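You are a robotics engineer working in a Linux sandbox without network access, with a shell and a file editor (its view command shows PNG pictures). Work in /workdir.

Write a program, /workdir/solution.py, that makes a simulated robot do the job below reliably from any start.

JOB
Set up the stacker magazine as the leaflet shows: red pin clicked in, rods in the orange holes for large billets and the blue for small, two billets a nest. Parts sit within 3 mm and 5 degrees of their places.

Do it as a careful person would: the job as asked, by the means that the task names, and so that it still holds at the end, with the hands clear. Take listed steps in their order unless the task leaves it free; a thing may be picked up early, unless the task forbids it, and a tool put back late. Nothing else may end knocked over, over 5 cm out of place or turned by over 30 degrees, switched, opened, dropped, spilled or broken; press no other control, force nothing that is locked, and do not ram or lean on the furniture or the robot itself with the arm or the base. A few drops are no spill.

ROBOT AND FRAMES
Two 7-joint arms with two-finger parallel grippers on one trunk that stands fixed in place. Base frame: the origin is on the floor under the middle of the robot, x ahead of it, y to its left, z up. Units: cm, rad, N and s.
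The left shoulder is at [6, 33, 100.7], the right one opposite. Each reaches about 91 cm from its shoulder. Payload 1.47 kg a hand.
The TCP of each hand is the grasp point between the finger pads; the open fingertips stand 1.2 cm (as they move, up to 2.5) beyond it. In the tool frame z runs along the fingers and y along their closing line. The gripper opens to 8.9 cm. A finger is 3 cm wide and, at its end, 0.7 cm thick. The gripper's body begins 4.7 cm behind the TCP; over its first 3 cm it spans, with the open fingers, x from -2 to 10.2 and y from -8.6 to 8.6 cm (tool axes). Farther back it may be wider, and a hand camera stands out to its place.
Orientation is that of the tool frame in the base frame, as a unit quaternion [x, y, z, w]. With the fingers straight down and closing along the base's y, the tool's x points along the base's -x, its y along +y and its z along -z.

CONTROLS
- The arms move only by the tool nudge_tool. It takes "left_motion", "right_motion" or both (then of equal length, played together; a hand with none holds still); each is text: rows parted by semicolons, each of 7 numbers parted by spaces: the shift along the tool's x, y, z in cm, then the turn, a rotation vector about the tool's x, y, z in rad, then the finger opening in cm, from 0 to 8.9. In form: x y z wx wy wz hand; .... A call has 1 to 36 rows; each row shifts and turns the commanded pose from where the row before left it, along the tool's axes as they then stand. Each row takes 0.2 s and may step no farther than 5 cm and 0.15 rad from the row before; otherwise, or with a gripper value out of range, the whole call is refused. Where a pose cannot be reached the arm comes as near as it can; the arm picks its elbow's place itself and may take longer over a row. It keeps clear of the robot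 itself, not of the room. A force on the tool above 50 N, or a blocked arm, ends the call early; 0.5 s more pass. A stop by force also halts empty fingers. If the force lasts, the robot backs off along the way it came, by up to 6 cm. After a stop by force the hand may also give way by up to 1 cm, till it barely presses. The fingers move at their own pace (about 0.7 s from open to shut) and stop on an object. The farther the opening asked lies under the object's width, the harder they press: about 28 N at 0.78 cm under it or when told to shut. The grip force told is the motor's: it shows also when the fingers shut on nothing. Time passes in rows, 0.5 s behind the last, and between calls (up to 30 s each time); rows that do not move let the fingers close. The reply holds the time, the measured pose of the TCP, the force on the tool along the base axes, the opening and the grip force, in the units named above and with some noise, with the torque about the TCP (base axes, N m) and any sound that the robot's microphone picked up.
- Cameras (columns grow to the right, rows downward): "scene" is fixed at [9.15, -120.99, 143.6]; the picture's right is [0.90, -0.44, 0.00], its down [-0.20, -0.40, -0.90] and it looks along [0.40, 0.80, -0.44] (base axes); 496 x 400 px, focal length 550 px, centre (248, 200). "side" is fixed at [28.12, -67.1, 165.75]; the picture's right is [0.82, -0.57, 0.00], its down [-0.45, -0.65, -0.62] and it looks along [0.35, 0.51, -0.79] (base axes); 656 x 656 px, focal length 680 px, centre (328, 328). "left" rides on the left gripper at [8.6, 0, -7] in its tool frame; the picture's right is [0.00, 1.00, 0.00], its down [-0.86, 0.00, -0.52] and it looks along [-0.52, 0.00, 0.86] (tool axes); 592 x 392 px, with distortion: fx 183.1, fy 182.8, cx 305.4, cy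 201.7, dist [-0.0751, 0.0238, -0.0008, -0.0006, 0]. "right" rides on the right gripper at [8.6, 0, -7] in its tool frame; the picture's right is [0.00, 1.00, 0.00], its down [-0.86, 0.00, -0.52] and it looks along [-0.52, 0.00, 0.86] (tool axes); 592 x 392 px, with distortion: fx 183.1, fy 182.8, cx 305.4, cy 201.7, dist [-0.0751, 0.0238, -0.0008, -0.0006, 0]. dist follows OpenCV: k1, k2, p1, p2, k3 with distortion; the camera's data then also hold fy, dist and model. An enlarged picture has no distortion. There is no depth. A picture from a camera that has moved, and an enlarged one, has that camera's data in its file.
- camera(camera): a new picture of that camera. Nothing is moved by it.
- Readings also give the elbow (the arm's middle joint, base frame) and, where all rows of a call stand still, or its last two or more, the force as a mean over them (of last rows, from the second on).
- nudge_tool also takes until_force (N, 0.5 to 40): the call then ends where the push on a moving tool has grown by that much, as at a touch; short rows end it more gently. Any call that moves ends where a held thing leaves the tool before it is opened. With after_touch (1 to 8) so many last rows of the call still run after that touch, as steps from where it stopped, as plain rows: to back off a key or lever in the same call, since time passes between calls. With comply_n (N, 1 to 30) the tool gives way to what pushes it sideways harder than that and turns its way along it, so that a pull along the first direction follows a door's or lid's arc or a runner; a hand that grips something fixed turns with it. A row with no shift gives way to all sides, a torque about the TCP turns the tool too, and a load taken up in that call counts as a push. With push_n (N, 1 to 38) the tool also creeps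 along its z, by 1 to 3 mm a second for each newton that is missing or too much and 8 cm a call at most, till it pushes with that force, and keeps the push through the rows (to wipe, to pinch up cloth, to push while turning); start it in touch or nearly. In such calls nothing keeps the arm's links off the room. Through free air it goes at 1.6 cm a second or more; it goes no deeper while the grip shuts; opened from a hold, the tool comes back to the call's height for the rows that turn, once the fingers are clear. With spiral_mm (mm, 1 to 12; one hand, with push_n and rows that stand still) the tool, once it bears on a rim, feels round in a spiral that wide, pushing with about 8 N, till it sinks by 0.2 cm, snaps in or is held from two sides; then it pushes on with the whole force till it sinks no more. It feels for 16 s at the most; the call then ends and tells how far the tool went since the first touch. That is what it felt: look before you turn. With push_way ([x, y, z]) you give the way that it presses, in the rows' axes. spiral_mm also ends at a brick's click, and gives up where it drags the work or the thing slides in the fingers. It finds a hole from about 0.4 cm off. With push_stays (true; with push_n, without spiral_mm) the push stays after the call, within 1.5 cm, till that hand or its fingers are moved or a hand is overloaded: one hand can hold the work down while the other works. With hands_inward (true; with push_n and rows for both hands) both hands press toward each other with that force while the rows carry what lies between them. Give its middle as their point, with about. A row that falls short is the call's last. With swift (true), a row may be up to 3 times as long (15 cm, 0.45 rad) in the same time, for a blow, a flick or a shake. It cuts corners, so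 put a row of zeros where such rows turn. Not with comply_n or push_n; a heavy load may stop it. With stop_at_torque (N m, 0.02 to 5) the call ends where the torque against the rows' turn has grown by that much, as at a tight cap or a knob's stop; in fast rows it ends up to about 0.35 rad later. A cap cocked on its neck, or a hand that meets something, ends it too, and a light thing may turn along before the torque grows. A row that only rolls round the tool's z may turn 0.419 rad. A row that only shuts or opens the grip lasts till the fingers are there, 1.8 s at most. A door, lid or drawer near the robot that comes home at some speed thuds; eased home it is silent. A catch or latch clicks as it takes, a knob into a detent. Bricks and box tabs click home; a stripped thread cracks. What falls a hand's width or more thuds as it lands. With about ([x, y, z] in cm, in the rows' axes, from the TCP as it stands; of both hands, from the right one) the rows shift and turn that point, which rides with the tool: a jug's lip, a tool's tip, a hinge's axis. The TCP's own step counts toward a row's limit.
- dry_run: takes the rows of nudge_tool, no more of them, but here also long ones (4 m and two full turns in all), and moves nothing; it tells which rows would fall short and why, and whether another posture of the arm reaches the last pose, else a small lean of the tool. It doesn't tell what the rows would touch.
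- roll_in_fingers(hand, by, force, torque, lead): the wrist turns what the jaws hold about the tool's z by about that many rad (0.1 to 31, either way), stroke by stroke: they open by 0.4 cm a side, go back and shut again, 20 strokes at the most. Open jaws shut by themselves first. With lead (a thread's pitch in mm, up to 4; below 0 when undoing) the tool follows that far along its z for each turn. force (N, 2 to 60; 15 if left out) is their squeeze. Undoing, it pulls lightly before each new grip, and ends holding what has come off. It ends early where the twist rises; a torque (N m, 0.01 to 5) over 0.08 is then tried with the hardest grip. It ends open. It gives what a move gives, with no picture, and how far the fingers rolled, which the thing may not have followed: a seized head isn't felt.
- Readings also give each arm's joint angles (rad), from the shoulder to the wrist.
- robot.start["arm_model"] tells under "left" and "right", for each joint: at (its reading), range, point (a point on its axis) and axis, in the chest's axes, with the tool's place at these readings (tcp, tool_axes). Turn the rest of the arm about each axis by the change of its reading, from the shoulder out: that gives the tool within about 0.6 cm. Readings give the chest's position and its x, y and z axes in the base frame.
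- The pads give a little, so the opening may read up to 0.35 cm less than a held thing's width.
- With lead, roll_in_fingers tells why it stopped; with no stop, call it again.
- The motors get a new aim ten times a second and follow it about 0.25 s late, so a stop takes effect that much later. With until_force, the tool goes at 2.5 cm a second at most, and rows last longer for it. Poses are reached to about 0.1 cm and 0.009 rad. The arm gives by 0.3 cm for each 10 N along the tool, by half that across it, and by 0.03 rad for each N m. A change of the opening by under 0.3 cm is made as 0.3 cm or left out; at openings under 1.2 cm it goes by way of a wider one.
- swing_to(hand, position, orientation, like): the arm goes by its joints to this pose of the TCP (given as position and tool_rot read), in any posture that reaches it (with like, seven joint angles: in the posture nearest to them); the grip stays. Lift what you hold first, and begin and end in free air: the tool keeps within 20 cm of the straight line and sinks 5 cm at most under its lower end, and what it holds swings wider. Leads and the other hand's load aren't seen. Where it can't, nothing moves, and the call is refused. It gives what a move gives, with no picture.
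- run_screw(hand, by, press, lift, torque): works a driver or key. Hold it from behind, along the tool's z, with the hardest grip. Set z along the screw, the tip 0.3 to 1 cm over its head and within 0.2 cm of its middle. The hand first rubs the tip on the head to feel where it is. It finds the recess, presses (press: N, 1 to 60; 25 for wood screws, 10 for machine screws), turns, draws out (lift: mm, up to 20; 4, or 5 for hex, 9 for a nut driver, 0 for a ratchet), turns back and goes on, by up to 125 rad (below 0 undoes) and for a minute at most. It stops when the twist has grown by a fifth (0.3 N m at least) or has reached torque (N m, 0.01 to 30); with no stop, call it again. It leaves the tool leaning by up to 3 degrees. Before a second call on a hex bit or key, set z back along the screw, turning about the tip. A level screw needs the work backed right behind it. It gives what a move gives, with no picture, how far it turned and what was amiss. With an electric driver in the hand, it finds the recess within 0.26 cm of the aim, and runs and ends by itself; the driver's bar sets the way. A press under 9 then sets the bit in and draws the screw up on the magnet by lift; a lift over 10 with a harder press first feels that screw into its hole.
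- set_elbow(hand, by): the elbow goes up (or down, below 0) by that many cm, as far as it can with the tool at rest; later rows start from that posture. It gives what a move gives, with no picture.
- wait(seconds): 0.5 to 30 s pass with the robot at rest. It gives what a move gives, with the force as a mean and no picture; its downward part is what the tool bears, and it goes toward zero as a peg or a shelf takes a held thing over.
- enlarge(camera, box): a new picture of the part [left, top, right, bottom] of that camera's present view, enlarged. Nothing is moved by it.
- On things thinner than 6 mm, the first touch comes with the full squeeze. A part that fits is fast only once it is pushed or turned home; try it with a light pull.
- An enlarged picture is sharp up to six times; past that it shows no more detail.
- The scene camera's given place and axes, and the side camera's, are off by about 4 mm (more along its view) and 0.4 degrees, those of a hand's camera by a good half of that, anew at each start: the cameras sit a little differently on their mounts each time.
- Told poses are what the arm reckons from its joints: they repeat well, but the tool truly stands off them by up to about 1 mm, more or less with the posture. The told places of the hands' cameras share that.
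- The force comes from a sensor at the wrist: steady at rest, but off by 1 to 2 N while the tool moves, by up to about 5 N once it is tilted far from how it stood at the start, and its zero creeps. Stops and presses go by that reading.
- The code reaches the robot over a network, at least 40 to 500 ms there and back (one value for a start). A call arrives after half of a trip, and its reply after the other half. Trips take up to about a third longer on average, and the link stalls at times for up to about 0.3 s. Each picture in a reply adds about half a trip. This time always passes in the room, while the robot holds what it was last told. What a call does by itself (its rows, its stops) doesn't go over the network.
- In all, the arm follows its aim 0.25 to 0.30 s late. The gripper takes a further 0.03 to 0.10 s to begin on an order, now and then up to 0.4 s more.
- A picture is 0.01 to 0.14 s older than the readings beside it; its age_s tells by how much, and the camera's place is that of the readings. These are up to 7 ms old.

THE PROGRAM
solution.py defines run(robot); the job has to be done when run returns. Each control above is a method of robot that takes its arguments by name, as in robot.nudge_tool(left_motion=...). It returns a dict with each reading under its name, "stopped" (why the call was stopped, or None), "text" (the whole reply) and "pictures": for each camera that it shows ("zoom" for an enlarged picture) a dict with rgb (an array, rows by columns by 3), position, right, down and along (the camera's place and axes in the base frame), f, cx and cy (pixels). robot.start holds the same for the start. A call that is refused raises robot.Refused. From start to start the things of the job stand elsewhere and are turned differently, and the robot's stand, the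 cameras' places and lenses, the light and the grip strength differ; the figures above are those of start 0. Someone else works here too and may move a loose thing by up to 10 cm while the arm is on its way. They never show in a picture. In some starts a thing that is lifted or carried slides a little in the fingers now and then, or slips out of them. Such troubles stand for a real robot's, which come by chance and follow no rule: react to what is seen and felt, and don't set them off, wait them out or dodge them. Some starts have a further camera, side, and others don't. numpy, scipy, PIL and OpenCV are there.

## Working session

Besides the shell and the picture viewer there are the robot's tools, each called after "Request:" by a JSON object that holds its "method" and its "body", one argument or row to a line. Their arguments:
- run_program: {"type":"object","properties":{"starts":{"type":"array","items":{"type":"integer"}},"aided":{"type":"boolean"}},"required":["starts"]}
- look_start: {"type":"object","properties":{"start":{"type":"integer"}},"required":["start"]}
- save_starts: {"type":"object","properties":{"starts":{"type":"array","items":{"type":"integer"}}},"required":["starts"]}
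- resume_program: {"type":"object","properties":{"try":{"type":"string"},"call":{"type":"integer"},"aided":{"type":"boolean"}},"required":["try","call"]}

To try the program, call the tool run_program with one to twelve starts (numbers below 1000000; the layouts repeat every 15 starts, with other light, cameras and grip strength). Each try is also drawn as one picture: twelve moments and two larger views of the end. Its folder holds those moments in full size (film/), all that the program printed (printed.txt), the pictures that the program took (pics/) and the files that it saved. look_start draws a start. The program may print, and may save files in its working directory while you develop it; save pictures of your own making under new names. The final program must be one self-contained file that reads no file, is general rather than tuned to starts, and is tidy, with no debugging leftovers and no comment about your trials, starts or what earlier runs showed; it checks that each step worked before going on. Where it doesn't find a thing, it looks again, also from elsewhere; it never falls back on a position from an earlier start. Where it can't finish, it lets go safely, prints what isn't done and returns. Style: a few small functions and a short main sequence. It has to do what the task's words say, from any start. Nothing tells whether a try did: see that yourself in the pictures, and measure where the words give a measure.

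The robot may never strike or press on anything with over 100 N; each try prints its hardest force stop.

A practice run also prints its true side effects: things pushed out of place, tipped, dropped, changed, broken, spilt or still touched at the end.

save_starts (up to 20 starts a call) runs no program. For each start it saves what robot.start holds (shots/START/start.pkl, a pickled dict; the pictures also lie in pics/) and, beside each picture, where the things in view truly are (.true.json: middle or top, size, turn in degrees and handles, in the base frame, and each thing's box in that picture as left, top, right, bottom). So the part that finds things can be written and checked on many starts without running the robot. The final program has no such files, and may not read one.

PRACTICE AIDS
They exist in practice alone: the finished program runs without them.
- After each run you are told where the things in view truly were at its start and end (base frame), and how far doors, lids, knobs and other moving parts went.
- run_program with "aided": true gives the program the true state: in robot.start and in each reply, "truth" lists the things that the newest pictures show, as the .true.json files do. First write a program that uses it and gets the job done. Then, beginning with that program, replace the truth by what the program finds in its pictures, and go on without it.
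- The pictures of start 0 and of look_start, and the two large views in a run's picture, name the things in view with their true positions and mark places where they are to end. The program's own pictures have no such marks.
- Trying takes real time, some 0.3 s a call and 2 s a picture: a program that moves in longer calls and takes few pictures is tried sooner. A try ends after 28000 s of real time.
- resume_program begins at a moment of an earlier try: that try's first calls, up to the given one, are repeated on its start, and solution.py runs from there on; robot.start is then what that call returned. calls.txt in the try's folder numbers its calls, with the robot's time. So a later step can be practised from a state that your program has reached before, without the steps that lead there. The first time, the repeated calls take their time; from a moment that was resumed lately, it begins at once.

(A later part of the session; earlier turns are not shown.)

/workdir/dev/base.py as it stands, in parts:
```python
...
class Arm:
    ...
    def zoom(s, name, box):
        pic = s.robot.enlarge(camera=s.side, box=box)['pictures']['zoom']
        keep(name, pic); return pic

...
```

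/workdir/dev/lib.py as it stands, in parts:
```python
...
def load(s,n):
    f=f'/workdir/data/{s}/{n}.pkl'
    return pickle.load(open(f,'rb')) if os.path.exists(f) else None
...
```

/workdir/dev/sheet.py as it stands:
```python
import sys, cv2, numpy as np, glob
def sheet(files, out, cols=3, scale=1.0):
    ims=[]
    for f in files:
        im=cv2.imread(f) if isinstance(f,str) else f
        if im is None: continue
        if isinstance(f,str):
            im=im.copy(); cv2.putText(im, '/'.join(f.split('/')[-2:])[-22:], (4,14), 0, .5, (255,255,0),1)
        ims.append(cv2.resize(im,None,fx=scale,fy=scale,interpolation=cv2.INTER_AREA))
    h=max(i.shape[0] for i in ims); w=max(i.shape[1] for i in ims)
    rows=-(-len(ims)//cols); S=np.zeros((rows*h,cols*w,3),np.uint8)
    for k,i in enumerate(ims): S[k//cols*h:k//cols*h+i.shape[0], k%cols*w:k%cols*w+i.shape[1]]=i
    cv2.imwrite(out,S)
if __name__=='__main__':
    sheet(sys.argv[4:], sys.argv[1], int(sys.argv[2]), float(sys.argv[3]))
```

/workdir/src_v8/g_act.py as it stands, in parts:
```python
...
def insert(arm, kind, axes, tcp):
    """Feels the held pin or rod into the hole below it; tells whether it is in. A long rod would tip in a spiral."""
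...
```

Request:
{"method": "run_program", "body": {
  "starts": [212,213,214,215,216,217,218,219,220,222,225,231],
  "aided": false
}}

```text
start 212: the program ran to its end; ended at 950 s after 584 calls; force stops 0; side effects: none; picture: runs/031_start212/film.png
truly, at the start (base frame, cm): guide rod middle [63.1, 33.6, 78.9], turned -90.0 degrees; guide rod middle [63.1, 29.0, 78.9], turned -90.0 degrees; guide rod middle [63.1, 24.4, 78.9], turned -90.0 degrees; guide rod middle [67.7, 33.6, 78.9], turned -90.0 degrees; guide rod middle [67.7, 29.0, 78.9], turned -90.0 degrees; guide rod middle [67.7, 24.4, 78.9], turned -90.0 degrees; guide rod middle [72.3, 33.6, 78.9], turned -90.0 degrees; guide rod middle [72.3, 29.0, 78.9], turned -90.0 degrees; guide rod middle [72.3, 24.4, 78.9], turned -90.0 degrees; guide rod middle [76.9, 33.6, 78.9], turned -90.0 degrees; guide rod middle [76.9, 29.0, 78.9], turned -90.0 degrees; guide rod middle [76.9, 24.4, 78.9], turned -90.0 degrees; large billet middle [55.2, -16.5, 76.0], turned 19.0 degrees; small billet middle [81.3, -24.1, 76.0], turned -168.0 degrees; large billet middle [83.8, -10.9, 76.0], turned 143.0 degrees; large billet middle [69.1, -46.4, 76.0], turned -138.0 degrees
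truly, at the end (base frame, cm): guide rod middle [70.2, -5.3, 79.7], turned -5.0 degrees; guide rod middle [75.3, -15.0, 79.7], turned -124.0 degrees; guide rod middle [68.7, -15.0, 79.7], turned -110.0 degrees; guide rod middle [73.8, -5.3, 79.7], turned -90.0 degrees; guide rod middle [72.0, -11.7, 79.7], turned -123.0 degrees; guide rod middle [72.0, -18.3, 79.7], turned -110.0 degrees; guide rod middle [72.0, 4.6, 79.7], turned -105.0 degrees; guide rod middle [73.8, -1.8, 79.7], turned -112.0 degrees; guide rod middle [70.3, -1.7, 79.7], turned -80.0 degrees; guide rod middle [75.3, 7.9, 79.7], turned -105.0 degrees; guide rod middle [72.0, 11.3, 79.7], turned -98.0 degrees; guide rod middle [68.6, 8.0, 79.7], turned -105.0 degrees; large billet middle [71.9, -14.8, 79.2], turned 12.0 degrees; small billet middle [72.0, -3.5, 83.2], turned -150.0 degrees; large billet middle [72.0, -15.1, 83.2], turned -180.0 degrees; large billet middle [72.1, 7.9, 79.2], turned -79.0 degrees
Looking again: a rod was lost in lifting
Looking again: a rod was lost in lifting
Looking again: a rod was lost in lifting
Looking again: a small billet was lost in lifting

start 213: the program ran to its end; ended at 1058 s after 567 calls; force stops 0; side effects: none; picture: runs/031_start213/film.png
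truly, at the start (base frame, cm): guide rod middle [63.1, 28.6, 78.9], turned -90.0 degrees; guide rod middle [63.1, 24.0, 78.9], turned -90.0 degrees; guide rod middle [63.1, 19.4, 78.9], turned -90.0 degrees; guide rod middle [67.7, 28.6, 78.9], turned -90.0 degrees; guide rod middle [67.7, 24.0, 78.9], turned -90.0 degrees; guide rod middle [67.7, 19.4, 78.9], turned -90.0 degrees; guide rod middle [72.3, 28.6, 78.9], turned -90.0 degrees; guide rod middle [72.3, 24.0, 78.9], turned -90.0 degrees; guide rod middle [72.3, 19.4, 78.9], turned -90.0 degrees; guide rod middle [76.9, 28.6, 78.9], turned -90.0 degrees; guide rod middle [76.9, 24.0, 78.9], turned -90.0 degrees; guide rod middle [76.9, 19.4, 78.9], turned -90.0 degrees; large billet middle [54.8, -42.2, 76.0], turned -126.0 degrees; small billet middle [83.9, -43.2, 76.0], turned -121.0 degrees; large billet middle [55.9, -25.5, 76.0], turned 178.0 degrees; large billet middle [68.6, -56.2, 76.0], turned 156.0 degrees
truly, at the end (base frame, cm): guide rod middle [75.3, -20.1, 79.7], turned -112.0 degrees; guide rod middle [72.0, -16.7, 79.7], turned -120.0 degrees; guide rod middle [72.0, -23.3, 79.7], turned -113.0 degrees; guide rod middle [73.8, -10.3, 79.7], turned -92.0 degrees; guide rod middle [70.2, -10.3, 79.7], turned -89.0 degrees; guide rod middle [68.7, -20.0, 79.7], turned -112.0 degrees; guide rod middle [72.0, -0.3, 79.7], turned -113.0 degrees; guide rod middle [73.8, -6.7, 79.7], turned -113.0 degrees; guide rod middle [70.2, -6.8, 79.7], turned -77.0 degrees; guide rod middle [75.3, 3.0, 79.7], turned -105.0 degrees; guide rod middle [72.0, 6.3, 79.7], turned -105.0 degrees; guide rod middle [68.7, 3.0, 79.7], turned -87.0 degrees; large billet middle [72.0, 3.0, 83.2], turned -75.0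 degrees; small billet middle [72.0, -8.5, 83.2], turned -115.0 degrees; large billet middle [72.0, 2.9, 79.2], turned -149.0 degrees; large billet middle [71.9, -20.2, 79.2], turned -137.0 degrees
Looking again: a rod was lost in lifting
Looking again: a large billet was lost in lifting
Looking again: a small billet was lost in lifting
Looking again: a small billet does not sit in its place

start 214: the program ran to its end; ended at 829 s after 548 calls; force stops 0; side effects: none; picture: runs/031_start214/film.png
truly, at the start (base frame, cm): guide rod middle [63.1, 28.6, 78.9], turned -90.0 degrees; guide rod middle [63.1, 24.0, 78.9], turned -90.0 degrees; guide rod middle [63.1, 19.4, 78.9], turned -90.0 degrees; guide rod middle [67.7, 28.6, 78.9], turned -90.0 degrees; guide rod middle [67.7, 24.0, 78.9], turned -90.0 degrees; guide rod middle [67.7, 19.4, 78.9], turned -90.0 degrees; guide rod middle [72.3, 28.6, 78.9], turned -90.0 degrees; guide rod middle [72.3, 24.0, 78.9], turned -90.0 degrees; guide rod middle [72.3, 19.4, 78.9], turned -90.0 degrees; guide rod middle [76.9, 28.6, 78.9], turned -90.0 degrees; guide rod middle [76.9, 24.0, 78.9], turned -90.0 degrees; guide rod middle [76.9, 19.4, 78.9], turned -90.0 degrees; large billet middle [66.4, -34.3, 76.0], turned 16.0 degrees; small billet middle [78.3, -42.3, 76.0], turned -99.0 degrees; large billet middle [55.7, -25.0, 76.0], turned -178.0 degrees; large billet middle [60.0, -42.1, 76.0], turned 174.0 degrees
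truly, at the end (base frame, cm): guide rod middle [73.7, -10.3, 79.7], turned -90.0 degrees; guide rod middle [75.3, -20.0, 79.7], turned -112.0 degrees; guide rod middle [72.0, -23.4, 79.7], turned -113.0 degrees; guide rod middle [70.2, -6.8, 79.7], turned -81.0 degrees; guide rod middle [72.0, -16.7, 79.7], turned -99.0 degrees; guide rod middle [68.7, -20.0, 79.7], turned -112.0 degrees; guide rod middle [72.0, -0.4, 79.7], turned -112.0 degrees; guide rod middle [73.8, -6.8, 79.7], turned -113.0 degrees; guide rod middle [70.2, -10.3, 79.7], turned -83.0 degrees; guide rod middle [75.3, 2.9, 79.7], turned -105.0 degrees; guide rod middle [72.0, 6.3, 79.7], turned -99.0 degrees; guide rod middle [68.7, 3.0, 79.7], turned -102.0 degrees; large billet middle [72.0, 2.8, 79.2], turned 57.0 degrees; small billet middle [71.9, -8.5, 79.2], turned -91.0 degrees; large billet middle [72.0, -19.8, 79.2], turned -144.0 degrees; large billet middle [72.0, 2.9, 83.2], turned -134.0 degrees
Looking again: a large billet has been moved

start 215: the program ran to its end; ended at 755 s after 461 calls; force stops 0; side effects: none; picture: runs/031_start215/film.png
truly, at the start (base frame, cm): guide rod middle [63.1, 33.6, 78.9], turned -90.0 degrees; guide rod middle [63.1, 29.0, 78.9], turned -90.0 degrees; guide rod middle [63.1, 24.4, 78.9], turned -90.0 degrees; guide rod middle [67.7, 33.6, 78.9], turned -90.0 degrees; guide rod middle [67.7, 29.0, 78.9], turned -90.0 degrees; guide rod middle [67.7, 24.4, 78.9], turned -90.0 degrees; guide rod middle [72.3, 33.6, 78.9], turned -90.0 degrees; guide rod middle [72.3, 29.0, 78.9], turned -90.0 degrees; guide rod middle [72.3, 24.4, 78.9], turned -90.0 degrees; guide rod middle [76.9, 33.6, 78.9], turned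 -90.0 degrees; guide rod middle [76.9, 29.0, 78.9], turned -90.0 degrees; guide rod middle [76.9, 24.4, 78.9], turned -90.0 degrees; large billet middle [69.2, -43.9, 76.0], turned -52.0 degrees; small billet middle [58.2, -37.0, 76.0], turned -14.0 degrees; large billet middle [58.7, -18.6, 76.0], turned -57.0 degrees; large billet middle [84.1, -29.2, 76.0], turned -123.0 degrees
truly, at the end (base frame, cm): guide rod middle [75.3, -15.0, 79.7], turned -120.0 degrees; guide rod middle [72.0, -11.7, 79.7], turned -120.0 degrees; guide rod middle [72.0, -18.3, 79.7], turned -119.0 degrees; guide rod middle [73.8, -5.3, 79.7], turned -90.0 degrees; guide rod middle [70.2, -5.3, 79.7], turned -81.0 degrees; guide rod middle [68.7, -15.0, 79.7], turned -120.0 degrees; guide rod middle [72.0, 4.6, 79.7], turned -105.0 degrees; guide rod middle [73.8, -1.7, 79.7], turned -113.0 degrees; guide rod middle [70.2, -1.8, 79.7], turned -90.0 degrees; guide rod middle [75.3, 8.0, 79.7], turned -105.0 degrees; guide rod middle [72.0, 11.3, 79.7], turned -98.0 degrees; guide rod middle [68.7, 8.0, 79.7], turned -113.0 degrees; large billet middle [71.9, -15.1, 79.2], turned 1.0 degrees; small billet middle [72.0, -3.5, 83.2], turned -11.0 degrees; large billet middle [72.2, 7.9, 79.2], turned -32.0 degrees; large billet middle [72.0, 7.8, 83.2], turned -79.0 degrees

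start 216: the program ran to its end; ended at 1119 s after 538 calls; force stops 0; side effects: none; picture: runs/031_start216/film.png
truly, at the start (base frame, cm): guide rod middle [63.1, 33.6, 78.9], turned -90.0 degrees; guide rod middle [63.1, 29.0, 78.9], turned -90.0 degrees; guide rod middle [63.1, 24.4, 78.9], turned -90.0 degrees; guide rod middle [67.7, 33.6, 78.9], turned -90.0 degrees; guide rod middle [67.7, 29.0, 78.9], turned -90.0 degrees; guide rod middle [67.7, 24.4, 78.9], turned -90.0 degrees; guide rod middle [72.3, 33.6, 78.9], turned -90.0 degrees; guide rod middle [72.3, 29.0, 78.9], turned -90.0 degrees; guide rod middle [72.3, 24.4, 78.9], turned -90.0 degrees; guide rod middle [76.9, 33.6, 78.9], turned -90.0 degrees; guide rod middle [76.9, 29.0, 78.9], turned -90.0 degrees; guide rod middle [76.9, 24.4, 78.9], turned -90.0 degrees; large billet middle [58.0, -39.0, 76.0], turned -158.0 degrees; small billet middle [70.0, -52.6, 76.0], turned 138.0 degrees; large billet middle [77.0, -39.4, 76.0], turned 51.0 degrees; large billet middle [58.1, -54.2, 76.0], turned 42.0 degrees
truly, at the end (base frame, cm): guide rod middle [70.2, -5.3, 79.7], turned -81.0 degrees; guide rod middle [75.3, -15.1, 79.7], turned -120.0 degrees; guide rod middle [72.0, -18.4, 79.7], turned -120.0 degrees; guide rod middle [73.8, -1.8, 79.7], turned -113.0 degrees; guide rod middle [72.0, -11.7, 79.7], turned -118.0 degrees; guide rod middle [68.7, -15.1, 79.7], turned -128.0 degrees; guide rod middle [72.0, 11.3, 79.7], turned -98.0 degrees; guide rod middle [73.8, -5.3, 79.7], turned -89.0 degrees; guide rod middle [70.2, -1.8, 79.7], turned -83.0 degrees; guide rod middle [75.3, 7.9, 79.7], turned -104.0 degrees; guide rod middle [72.0, 4.6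, 79.7], turned -105.0 degrees; guide rod middle [68.7, 8.0, 79.7], turned -93.0 degrees; large billet middle [71.9, -15.2, 79.2], turned -101.0 degrees; small billet middle [71.8, -3.6, 79.2], turned 142.0 degrees; large billet middle [71.9, 8.0, 83.2], turned 102.0 degrees; large billet middle [72.0, 8.0, 79.2], turned 109.0 degrees
Looking again: a rod was lost in lifting
Looking again: a rod was lost in lifting

start 217: the program ran to its end; ended at 717 s after 482 calls; force stops 0; side effects: none; picture: runs/031_start217/film.png
truly, at the start (base frame, cm): guide rod middle [63.1, 48.6, 78.9], turned -90.0 degrees; guide rod middle [63.1, 44.0, 78.9], turned -90.0 degrees; guide rod middle [63.1, 39.4, 78.9], turned -90.0 degrees; guide rod middle [67.7, 48.6, 78.9], turned -90.0 degrees; guide rod middle [67.7, 44.0, 78.9], turned -90.0 degrees; guide rod middle [67.7, 39.4, 78.9], turned -90.0 degrees; guide rod middle [72.3, 48.6, 78.9], turned -90.0 degrees; guide rod middle [72.3, 44.0, 78.9], turned -90.0 degrees; guide rod middle [72.3, 39.4, 78.9], turned -90.0 degrees; guide rod middle [76.9, 48.6, 78.9], turned -90.0 degrees; guide rod middle [76.9, 44.0, 78.9], turned -90.0 degrees; guide rod middle [76.9, 39.4, 78.9], turned -90.0 degrees; large billet middle [79.2, -39.2, 76.0], turned 87.0 degrees; small billet middle [63.2, -22.8, 76.0], turned 29.0 degrees; large billet middle [68.0, -14.0, 76.0], turned -47.0 degrees; large billet middle [54.9, 12.4, 76.0], turned -15.0 degrees
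truly, at the end (base frame, cm): guide rod middle [70.2, 13.2, 79.7], turned -82.0 degrees; guide rod middle [72.0, 3.3, 79.7], turned -105.0 degrees; guide rod middle [68.7, -0.1, 79.7], turned -128.0 degrees; guide rod middle [68.7, 23.0, 79.7], turned -86.0 degrees; guide rod middle [70.2, 9.7, 79.7], turned -82.0 degrees; guide rod middle [72.0, -3.3, 79.7], turned -128.0 degrees; guide rod middle [72.0, 26.3, 79.7], turned -98.0 degrees; guide rod middle [73.8, 9.7, 79.7], turned -82.0 degrees; guide rod middle [75.3, 0.0, 79.7], turned -120.0 degrees; guide rod middle [75.3, 23.0, 79.7], turned -98.0 degrees; guide rod middle [72.0, 19.6, 79.7], turned -98.0 degrees; guide rod middle [73.8, 13.2, 79.7], turned -105.0 degrees; large billet middle [72.0, -0.1, 83.2], turned 141.0 degrees; small billet middle [72.0, 11.4, 79.2], turned 83.0 degrees; large billet middle [71.8, -0.2, 79.2], turned -12.0 degrees; large billet middle [72.0, 23.2, 79.2], turned -32.0 degrees

start 218: the program ran to its end; ended at 918 s after 570 calls; force stops 0; side effects: none; picture: runs/031_start218/film.png
truly, at the start (base frame, cm): guide rod middle [63.1, 18.6, 78.9], turned -90.0 degrees; guide rod middle [63.1, 14.0, 78.9], turned -90.0 degrees; guide rod middle [63.1, 9.4, 78.9], turned -90.0 degrees; guide rod middle [67.7, 18.6, 78.9], turned -90.0 degrees; guide rod middle [67.7, 14.0, 78.9], turned -90.0 degrees; guide rod middle [67.7, 9.4, 78.9], turned -90.0 degrees; guide rod middle [72.3, 18.6, 78.9], turned -90.0 degrees; guide rod middle [72.3, 14.0, 78.9], turned -90.0 degrees; guide rod middle [72.3, 9.4, 78.9], turned -90.0 degrees; guide rod middle [76.9, 18.6, 78.9], turned -90.0 degrees; guide rod middle [76.9, 14.0, 78.9], turned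 -90.0 degrees; guide rod middle [76.9, 9.4, 78.9], turned -90.0 degrees; large billet middle [75.1, -53.4, 76.0], turned 14.0 degrees; small billet middle [65.8, -61.5, 76.0], turned -157.0 degrees; large billet middle [91.2, -44.9, 76.0], turned -176.0 degrees; large billet middle [61.2, -49.5, 76.0], turned 27.0 degrees
truly, at the end (base frame, cm): guide rod middle [72.0, -33.4, 79.7], turned -126.0 degrees; guide rod middle [72.0, -26.7, 79.7], turned -142.0 degrees; guide rod middle [75.3, -30.0, 79.7], turned -146.0 degrees; guide rod middle [68.7, -30.0, 79.7], turned -124.0 degrees; guide rod middle [70.2, -20.3, 79.7], turned -105.0 degrees; guide rod middle [73.7, -20.3, 79.7], turned -22.0 degrees; guide rod middle [72.0, -10.4, 79.7], turned -57.0 degrees; guide rod middle [70.2, -16.8, 79.7], turned -98.0 degrees; guide rod middle [73.8, -16.8, 79.7], turned -90.0 degrees; guide rod middle [75.3, -7.0, 79.7], turned -112.0 degrees; guide rod middle [72.0, -3.7, 79.7], turned -113.0 degrees; guide rod middle [68.7, -7.1, 79.7], turned -105.0 degrees; large billet middle [72.1, -30.0, 79.2], turned 81.0 degrees; small billet middle [72.0, -18.5, 83.2], turned -136.0 degrees; large billet middle [71.9, -30.1, 83.2], turned -124.0 degrees; large billet middle [71.8, -7.0, 83.2], turned 87.0 degrees
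Looking again: a rod was lost in lifting
Looking again: a rod was lost in lifting
Looking again: a rod was lost in lifting

start 219: the program ran to its end; ended at 885 s after 530 calls; force stops 0; side effects: none; picture: runs/031_start219/film.png
truly, at the start (base frame, cm): guide rod middle [63.1, 28.6, 78.9], turned -90.0 degrees; guide rod middle [63.1, 24.0, 78.9], turned -90.0 degrees; guide rod middle [63.1, 19.4, 78.9], turned -90.0 degrees; guide rod middle [67.7, 28.6, 78.9], turned -90.0 degrees; guide rod middle [67.7, 24.0, 78.9], turned -90.0 degrees; guide rod middle [67.7, 19.4, 78.9], turned -90.0 degrees; guide rod middle [72.3, 28.6, 78.9], turned -90.0 degrees; guide rod middle [72.3, 24.0, 78.9], turned -90.0 degrees; guide rod middle [72.3, 19.4, 78.9], turned -90.0 degrees; guide rod middle [76.9, 28.6, 78.9], turned -90.0 degrees; guide rod middle [76.9, 24.0, 78.9], turned -90.0 degrees; guide rod middle [76.9, 19.4, 78.9], turned -90.0 degrees; large billet middle [75.9, -41.3, 76.0], turned 119.0 degrees; small billet middle [77.7, -59.9, 76.0], turned 115.0 degrees; large billet middle [55.6, -35.3, 76.0], turned 175.0 degrees; large billet middle [85.3, -40.3, 76.0], turned 75.0 degrees
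truly, at the end (base frame, cm): guide rod middle [73.8, -10.3, 79.7], turned -90.0 degrees; guide rod middle [75.3, -20.0, 79.7], turned -111.0 degrees; guide rod middle [72.0, -23.4, 79.7], turned -112.0 degrees; guide rod middle [70.2, -6.8, 79.7], turned -80.0 degrees; guide rod middle [72.0, -16.7, 79.7], turned -90.0 degrees; guide rod middle [68.7, -20.0, 79.7], turned -114.0 degrees; guide rod middle [72.0, -0.4, 79.7], turned -112.0 degrees; guide rod middle [73.8, -6.8, 79.7], turned -112.0 degrees; guide rod middle [70.2, -10.3, 79.7], turned -89.0 degrees; guide rod middle [75.3, 3.0, 79.7], turned -98.0 degrees; guide rod middle [72.0, 6.3, 79.7], turned -105.0 degrees; guide rod middle [68.7, 2.9, 79.7], turned -105.0 degrees; large billet middle [72.0, 3.0, 83.2], turned 142.0 degrees; small billet middle [72.0, -8.7, 83.2], turned 139.0 degrees; large billet middle [72.0, -20.2, 79.2], turned -147.0 degrees; large billet middle [71.9, -20.0, 83.2], turned 127.0 degrees
Looking again: a large billet has been moved

start 220: the program ran to its end; ended at 995 s after 504 calls; force stops 0; side effects: none; picture: runs/031_start220/film.png
truly, at the start (base frame, cm): guide rod middle [63.1, 28.6, 78.9], turned -90.0 degrees; guide rod middle [63.1, 24.0, 78.9], turned -90.0 degrees; guide rod middle [63.1, 19.4, 78.9], turned -90.0 degrees; guide rod middle [67.7, 28.6, 78.9], turned -90.0 degrees; guide rod middle [67.7, 24.0, 78.9], turned -90.0 degrees; guide rod middle [67.7, 19.4, 78.9], turned -90.0 degrees; guide rod middle [72.3, 28.6, 78.9], turned -90.0 degrees; guide rod middle [72.3, 24.0, 78.9], turned -90.0 degrees; guide rod middle [72.3, 19.4, 78.9], turned -90.0 degrees; guide rod middle [76.9, 28.6, 78.9], turned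 -90.0 degrees; guide rod middle [76.9, 24.0, 78.9], turned -90.0 degrees; guide rod middle [76.9, 19.4, 78.9], turned -90.0 degrees; large billet middle [56.6, -20.0, 76.0], turned -178.0 degrees; small billet middle [76.1, -52.7, 76.0], turned 62.0 degrees; large billet middle [83.9, -41.2, 76.0], turned 2.0 degrees; large billet middle [61.9, -56.4, 76.0], turned 105.0 degrees
truly, at the end (base frame, cm): guide rod middle [73.8, -10.3, 79.7], turned -90.0 degrees; guide rod middle [75.3, -20.0, 79.7], turned -112.0 degrees; guide rod middle [72.0, -23.4, 79.7], turned -120.0 degrees; guide rod middle [70.2, -6.7, 79.7], turned -82.0 degrees; guide rod middle [72.0, -16.7, 79.7], turned -91.0 degrees; guide rod middle [68.7, -20.0, 79.7], turned -110.0 degrees; guide rod middle [72.0, -0.3, 79.7], turned -113.0 degrees; guide rod middle [73.8, -6.7, 79.7], turned -113.0 degrees; guide rod middle [70.2, -10.3, 79.7], turned -82.0 degrees; guide rod middle [75.3, 3.0, 79.7], turned -104.0 degrees; guide rod middle [72.0, 6.3, 79.7], turned -97.0 degrees; guide rod middle [68.6, 3.0, 79.7], turned -103.0 degrees; large billet middle [72.0, 2.9, 83.2], turned -147.0 degrees; small billet middle [71.9, -8.5, 79.2], turned 81.0 degrees; large billet middle [71.9, -20.0, 83.2], turned 56.0 degrees; large billet middle [72.1, -20.0, 79.2], turned 171.0 degrees
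Looking again: a pin has been moved

start 222: the program ran to its end; ended at 777 s after 477 calls; force stops 0; side effects: none; picture: runs/031_start222/film.png
truly, at the start (base frame, cm): guide rod middle [63.1, 38.6, 78.9], turned -90.0 degrees; guide rod middle [63.1, 34.0, 78.9], turned -90.0 degrees; guide rod middle [63.1, 29.4, 78.9], turned -90.0 degrees; guide rod middle [67.7, 38.6, 78.9], turned -90.0 degrees; guide rod middle [67.7, 34.0, 78.9], turned -90.0 degrees; guide rod middle [67.7, 29.4, 78.9], turned -90.0 degrees; guide rod middle [72.3, 38.6, 78.9], turned -90.0 degrees; guide rod middle [72.3, 34.0, 78.9], turned -90.0 degrees; guide rod middle [72.3, 29.4, 78.9], turned -90.0 degrees; guide rod middle [76.9, 38.6, 78.9], turned -90.0 degrees; guide rod middle [76.9, 34.0, 78.9], turned -90.0 degrees; guide rod middle [76.9, 29.4, 78.9], turned -90.0 degrees; large billet middle [74.4, -36.6, 76.0], turned -109.0 degrees; small billet middle [88.6, -27.0, 76.0], turned -49.0 degrees; large billet middle [86.2, -3.5, 76.0], turned 138.0 degrees; large billet middle [49.5, -30.3, 76.0], turned 94.0 degrees
truly, at the end (base frame, cm): guide rod middle [70.2, 3.2, 79.7], turned -82.0 degrees; guide rod middle [72.0, -6.7, 79.7], turned -113.0 degrees; guide rod middle [68.7, -10.1, 79.7], turned -128.0 degrees; guide rod middle [73.8, 3.2, 79.7], turned -105.0 degrees; guide rod middle [70.2, -0.3, 79.7], turned -83.0 degrees; guide rod middle [72.0, -13.4, 79.7], turned -127.0 degrees; guide rod middle [72.0, 16.3, 79.7], turned -97.0 degrees; guide rod middle [73.8, -0.3, 79.7], turned -82.0 degrees; guide rod middle [75.3, -10.1, 79.7], turned -120.0 degrees; guide rod middle [75.4, 13.0, 79.7], turned -97.0 degrees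; guide rod middle [72.0, 9.7, 79.7], turned -105.0 degrees; guide rod middle [68.7, 13.0, 79.7], turned -103.0 degrees; large billet middle [71.9, 13.0, 83.2], turned -63.0 degrees; small billet middle [72.1, 1.4, 83.2], turned -56.0 degrees; large billet middle [71.9, -10.1, 83.2], turned 169.0 degrees; large billet middle [72.0, -10.0, 79.2], turned 100.0 degrees
Looking again: a small billet has been moved

start 225: the program ran to its end; ended at 855 s after 518 calls; force stops 0; side effects: none; picture: runs/031_start225/film.png
truly, at the start (base frame, cm): guide rod middle [63.1, 28.6, 78.9], turned -90.0 degrees; guide rod middle [63.1, 24.0, 78.9], turned -90.0 degrees; guide rod middle [63.1, 19.4, 78.9], turned -90.0 degrees; guide rod middle [67.7, 28.6, 78.9], turned -90.0 degrees; guide rod middle [67.7, 24.0, 78.9], turned -90.0 degrees; guide rod middle [67.7, 19.4, 78.9], turned -90.0 degrees; guide rod middle [72.3, 28.6, 78.9], turned -90.0 degrees; guide rod middle [72.3, 24.0, 78.9], turned -90.0 degrees; guide rod middle [72.3, 19.4, 78.9], turned -90.0 degrees; guide rod middle [76.9, 28.6, 78.9], turned -90.0 degrees; guide rod middle [76.9, 24.0, 78.9], turned -90.0 degrees; guide rod middle [76.9, 19.4, 78.9], turned -90.0 degrees; large billet middle [67.5, -35.6, 76.0], turned -75.0 degrees; small billet middle [64.2, -55.1, 76.0], turned -129.0 degrees; large billet middle [84.5, -39.7, 76.0], turned -73.0 degrees; large billet middle [54.8, -40.1, 76.0], turned 82.0 degrees
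truly, at the end (base frame, cm): guide rod middle [73.8, -10.3, 79.7], turned -90.0 degrees; guide rod middle [72.0, -16.7, 79.7], turned -120.0 degrees; guide rod middle [75.3, -20.0, 79.7], turned -128.0 degrees; guide rod middle [70.2, -6.8, 79.7], turned -82.0 degrees; guide rod middle [68.7, -20.0, 79.7], turned -120.0 degrees; guide rod middle [72.0, -23.3, 79.7], turned -145.0 degrees; guide rod middle [72.0, -0.4, 79.7], turned -113.0 degrees; guide rod middle [73.8, -6.8, 79.7], turned -114.0 degrees; guide rod middle [70.2, -10.3, 79.7], turned -90.0 degrees; guide rod middle [75.3, 3.0, 79.7], turned -104.0 degrees; guide rod middle [72.0, 6.3, 79.7], turned -103.0 degrees; guide rod middle [68.7, 3.0, 79.7], turned -104.0 degrees; large billet middle [72.0, -20.1, 83.2], turned -32.0 degrees; small billet middle [72.1, -8.6, 79.2], turned -100.0 degrees; large billet middle [72.0, -20.1, 79.2], turned -19.0 degrees; large billet middle [72.1, 3.0, 79.2], turned 133.0 degrees
Looking again: a pin has been moved

start 231: the program ran to its end; ended at 756 s after 460 calls; force stops 0; side effects: none; picture: runs/031_start231/film.png
truly, at the start (base frame, cm): guide rod middle [63.1, 33.6, 78.9], turned -90.0 degrees; guide rod middle [63.1, 29.0, 78.9], turned -90.0 degrees; guide rod middle [63.1, 24.4, 78.9], turned -90.0 degrees; guide rod middle [67.7, 33.6, 78.9], turned -90.0 degrees; guide rod middle [67.7, 29.0, 78.9], turned -90.0 degrees; guide rod middle [67.7, 24.4, 78.9], turned -90.0 degrees; guide rod middle [72.3, 33.6, 78.9], turned -90.0 degrees; guide rod middle [72.3, 29.0, 78.9], turned -90.0 degrees; guide rod middle [72.3, 24.4, 78.9], turned -90.0 degrees; guide rod middle [76.9, 33.6, 78.9], turned -90.0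 degrees; guide rod middle [76.9, 29.0, 78.9], turned -90.0 degrees; guide rod middle [76.9, 24.4, 78.9], turned -90.0 degrees; large billet middle [58.0, -39.0, 76.0], turned -158.0 degrees; small billet middle [70.0, -52.6, 76.0], turned 138.0 degrees; large billet middle [77.0, -39.4, 76.0], turned 51.0 degrees; large billet middle [58.1, -54.2, 76.0], turned 42.0 degrees
truly, at the end (base frame, cm): guide rod middle [70.2, -5.3, 79.7], turned -83.0 degrees; guide rod middle [75.3, -15.0, 79.7], turned -124.0 degrees; guide rod middle [72.0, -18.3, 79.7], turned -124.0 degrees; guide rod middle [73.8, -5.3, 79.7], turned -90.0 degrees; guide rod middle [72.0, -11.7, 79.7], turned -120.0 degrees; guide rod middle [68.7, -15.0, 79.7], turned -119.0 degrees; guide rod middle [72.0, 4.6, 79.7], turned -105.0 degrees; guide rod middle [73.8, -1.7, 79.7], turned -113.0 degrees; guide rod middle [70.2, -1.8, 79.7], turned -83.0 degrees; guide rod middle [75.3, 8.0, 79.7], turned -101.0 degrees; guide rod middle [72.0, 11.3, 79.7], turned -98.0 degrees; guide rod middle [68.7, 8.0, 79.7], turned -105.0 degrees; large billet middle [72.2, -15.1, 79.2], turned -102.0 degrees; small billet middle [72.0, -3.4, 79.2], turned 146.0 degrees; large billet middle [72.0, 8.0, 83.2], turned 102.0 degrees; large billet middle [72.1, 7.8, 79.2], turned 107.0 degrees
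```

```bash
cd /workdir && cat > dev/ends.py <<'E'
from PIL import Image, ImageDraw
import glob,sys
runs=sorted(glob.glob(f'/workdir/runs/{sys.argv[1]}_*'))
out=Image.new('RGB',(4*420,3*330))
for i,r in enumerate(runs):
    im=Image.open(sorted(glob.glob(r+'/film/*.png'))[-1]).convert('RGB'); W,H=im.size
    c=im.crop((int(W*.22),int(H*.22),int(W*.92),int(H*.9))).resize((420,330),Image.LANCZOS)
    ImageDraw.Draw(c).text((4,4),r[-3:],fill=(255,255,0)); out.paste(c,((i%4)*420,(i//4)*330))
out.save('/workdir/tmp/ends.png')
E
python dev/ends.py 031; python - <<'E'
import glob,sys,json
sys.path.insert(0,'dev')
from sheet import sheet
r='runs/031_start213'
calls=[l.split() for l in open(r+'/calls.txt')]
en=[(int(c[0]),float(c[1])) for c in calls if c[3]=='enlarge']
pics=sorted(glob.glob(r+'/pics/*zoom.png'))
print([(p[-12:-9],t,'W' if json.load(open(p[:-3]+'json'))['f']<300 else '') for p,(n,t) in zip(pics,en) if t>650])
E
```

```text
[('410', 654.7, ''), ('412', 660.1, ''), ('419', 672.5, ''), ('424', 680.6, ''), ('427', 684.8, ''), ('429', 690.3, ''), ('436', 701.3, 'W'), ('439', 703.8, 'W'), ('444', 710.7, 'W'), ('446', 713.0, 'W'), ('448', 716.8, 'W'), ('450', 719.2, 'W'), ('453', 723.8, 'W'), ('455', 726.8, 'W'), ('457', 733.1, 'W'), ('459', 735.9, 'W'), ('464', 741.6, 'W'), ('466', 743.6, 'W'), ('478', 798.7, ''), ('483', 806.5, ''), ('489', 816.3, 'W'), ('491', 818.9, 'W'), ('496', 825.7, 'W'), ('499', 828.0, 'W'), ('501', 831.9, 'W'), ('503', 834.3, 'W'), ('506', 839.7, 'W'), ('508', 841.9, 'W'), ('510', 846.9, 'W'), ('512', 849.1, 'W'), ('516', 855.7, 'W'), ('518', 858.5, 'W'), ('523', 895.0, ''), ('525', 900.7, ''), ('532', 913.7, ''), ('537', 921.8, ''), ('540', 927.2, ''), ('542', 932.7, ''), ('550', 943.9, ''), ('555', 951.8, ''), ('559', 958.7, ''), ('561', 964.3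, ''), ('567', 976.1, ''), ('572', 983.5, ''), ('575', 988.2, ''), ('578', 993.8, ''), ('584', 1004.1, ''), ('589', 1012.0, ''), ('593', 1016.9, ''), ('599', 1024.1, ''), ('606', 1034.2, ''), ('613', 1043.4, ''), ('621', 1054.2, '')]
```

View /workdir/tmp/ends.png

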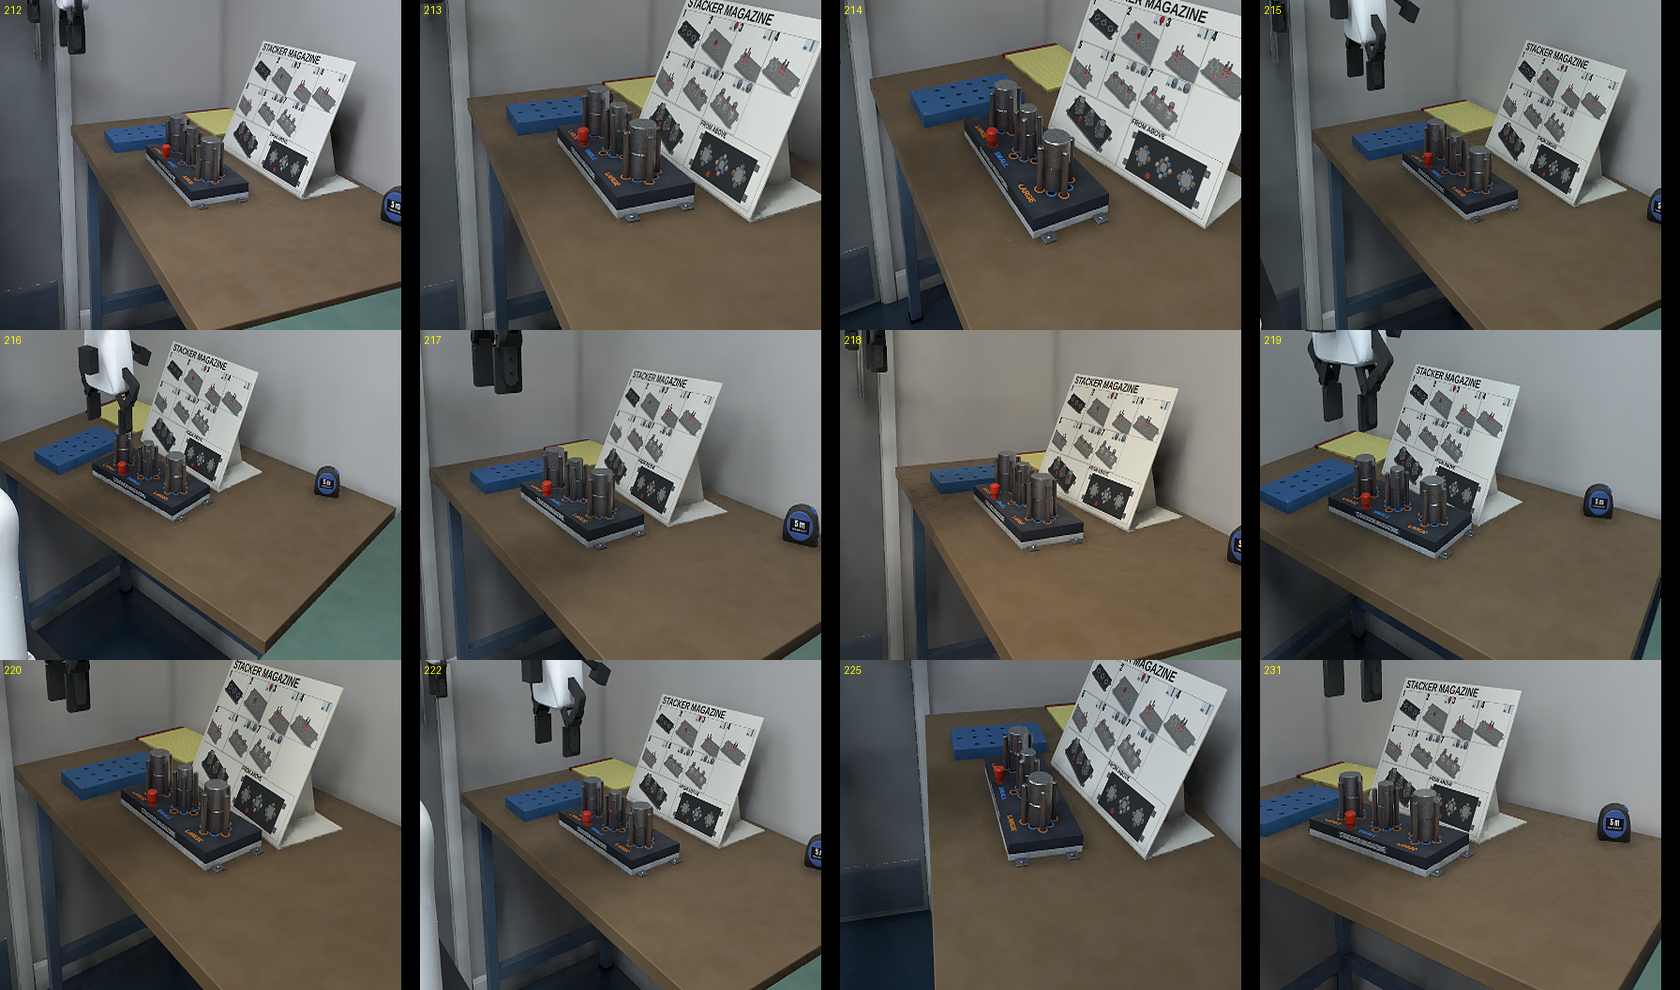

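```bash
cd /workdir && python dev/sheet.py tmp/a.png 3 1.0 $(for n in 429 444 446 478 483 489 532 537 613; do echo runs/031_start213/pics/${n}_zoom.png; done)
```

```text
(no output)
```

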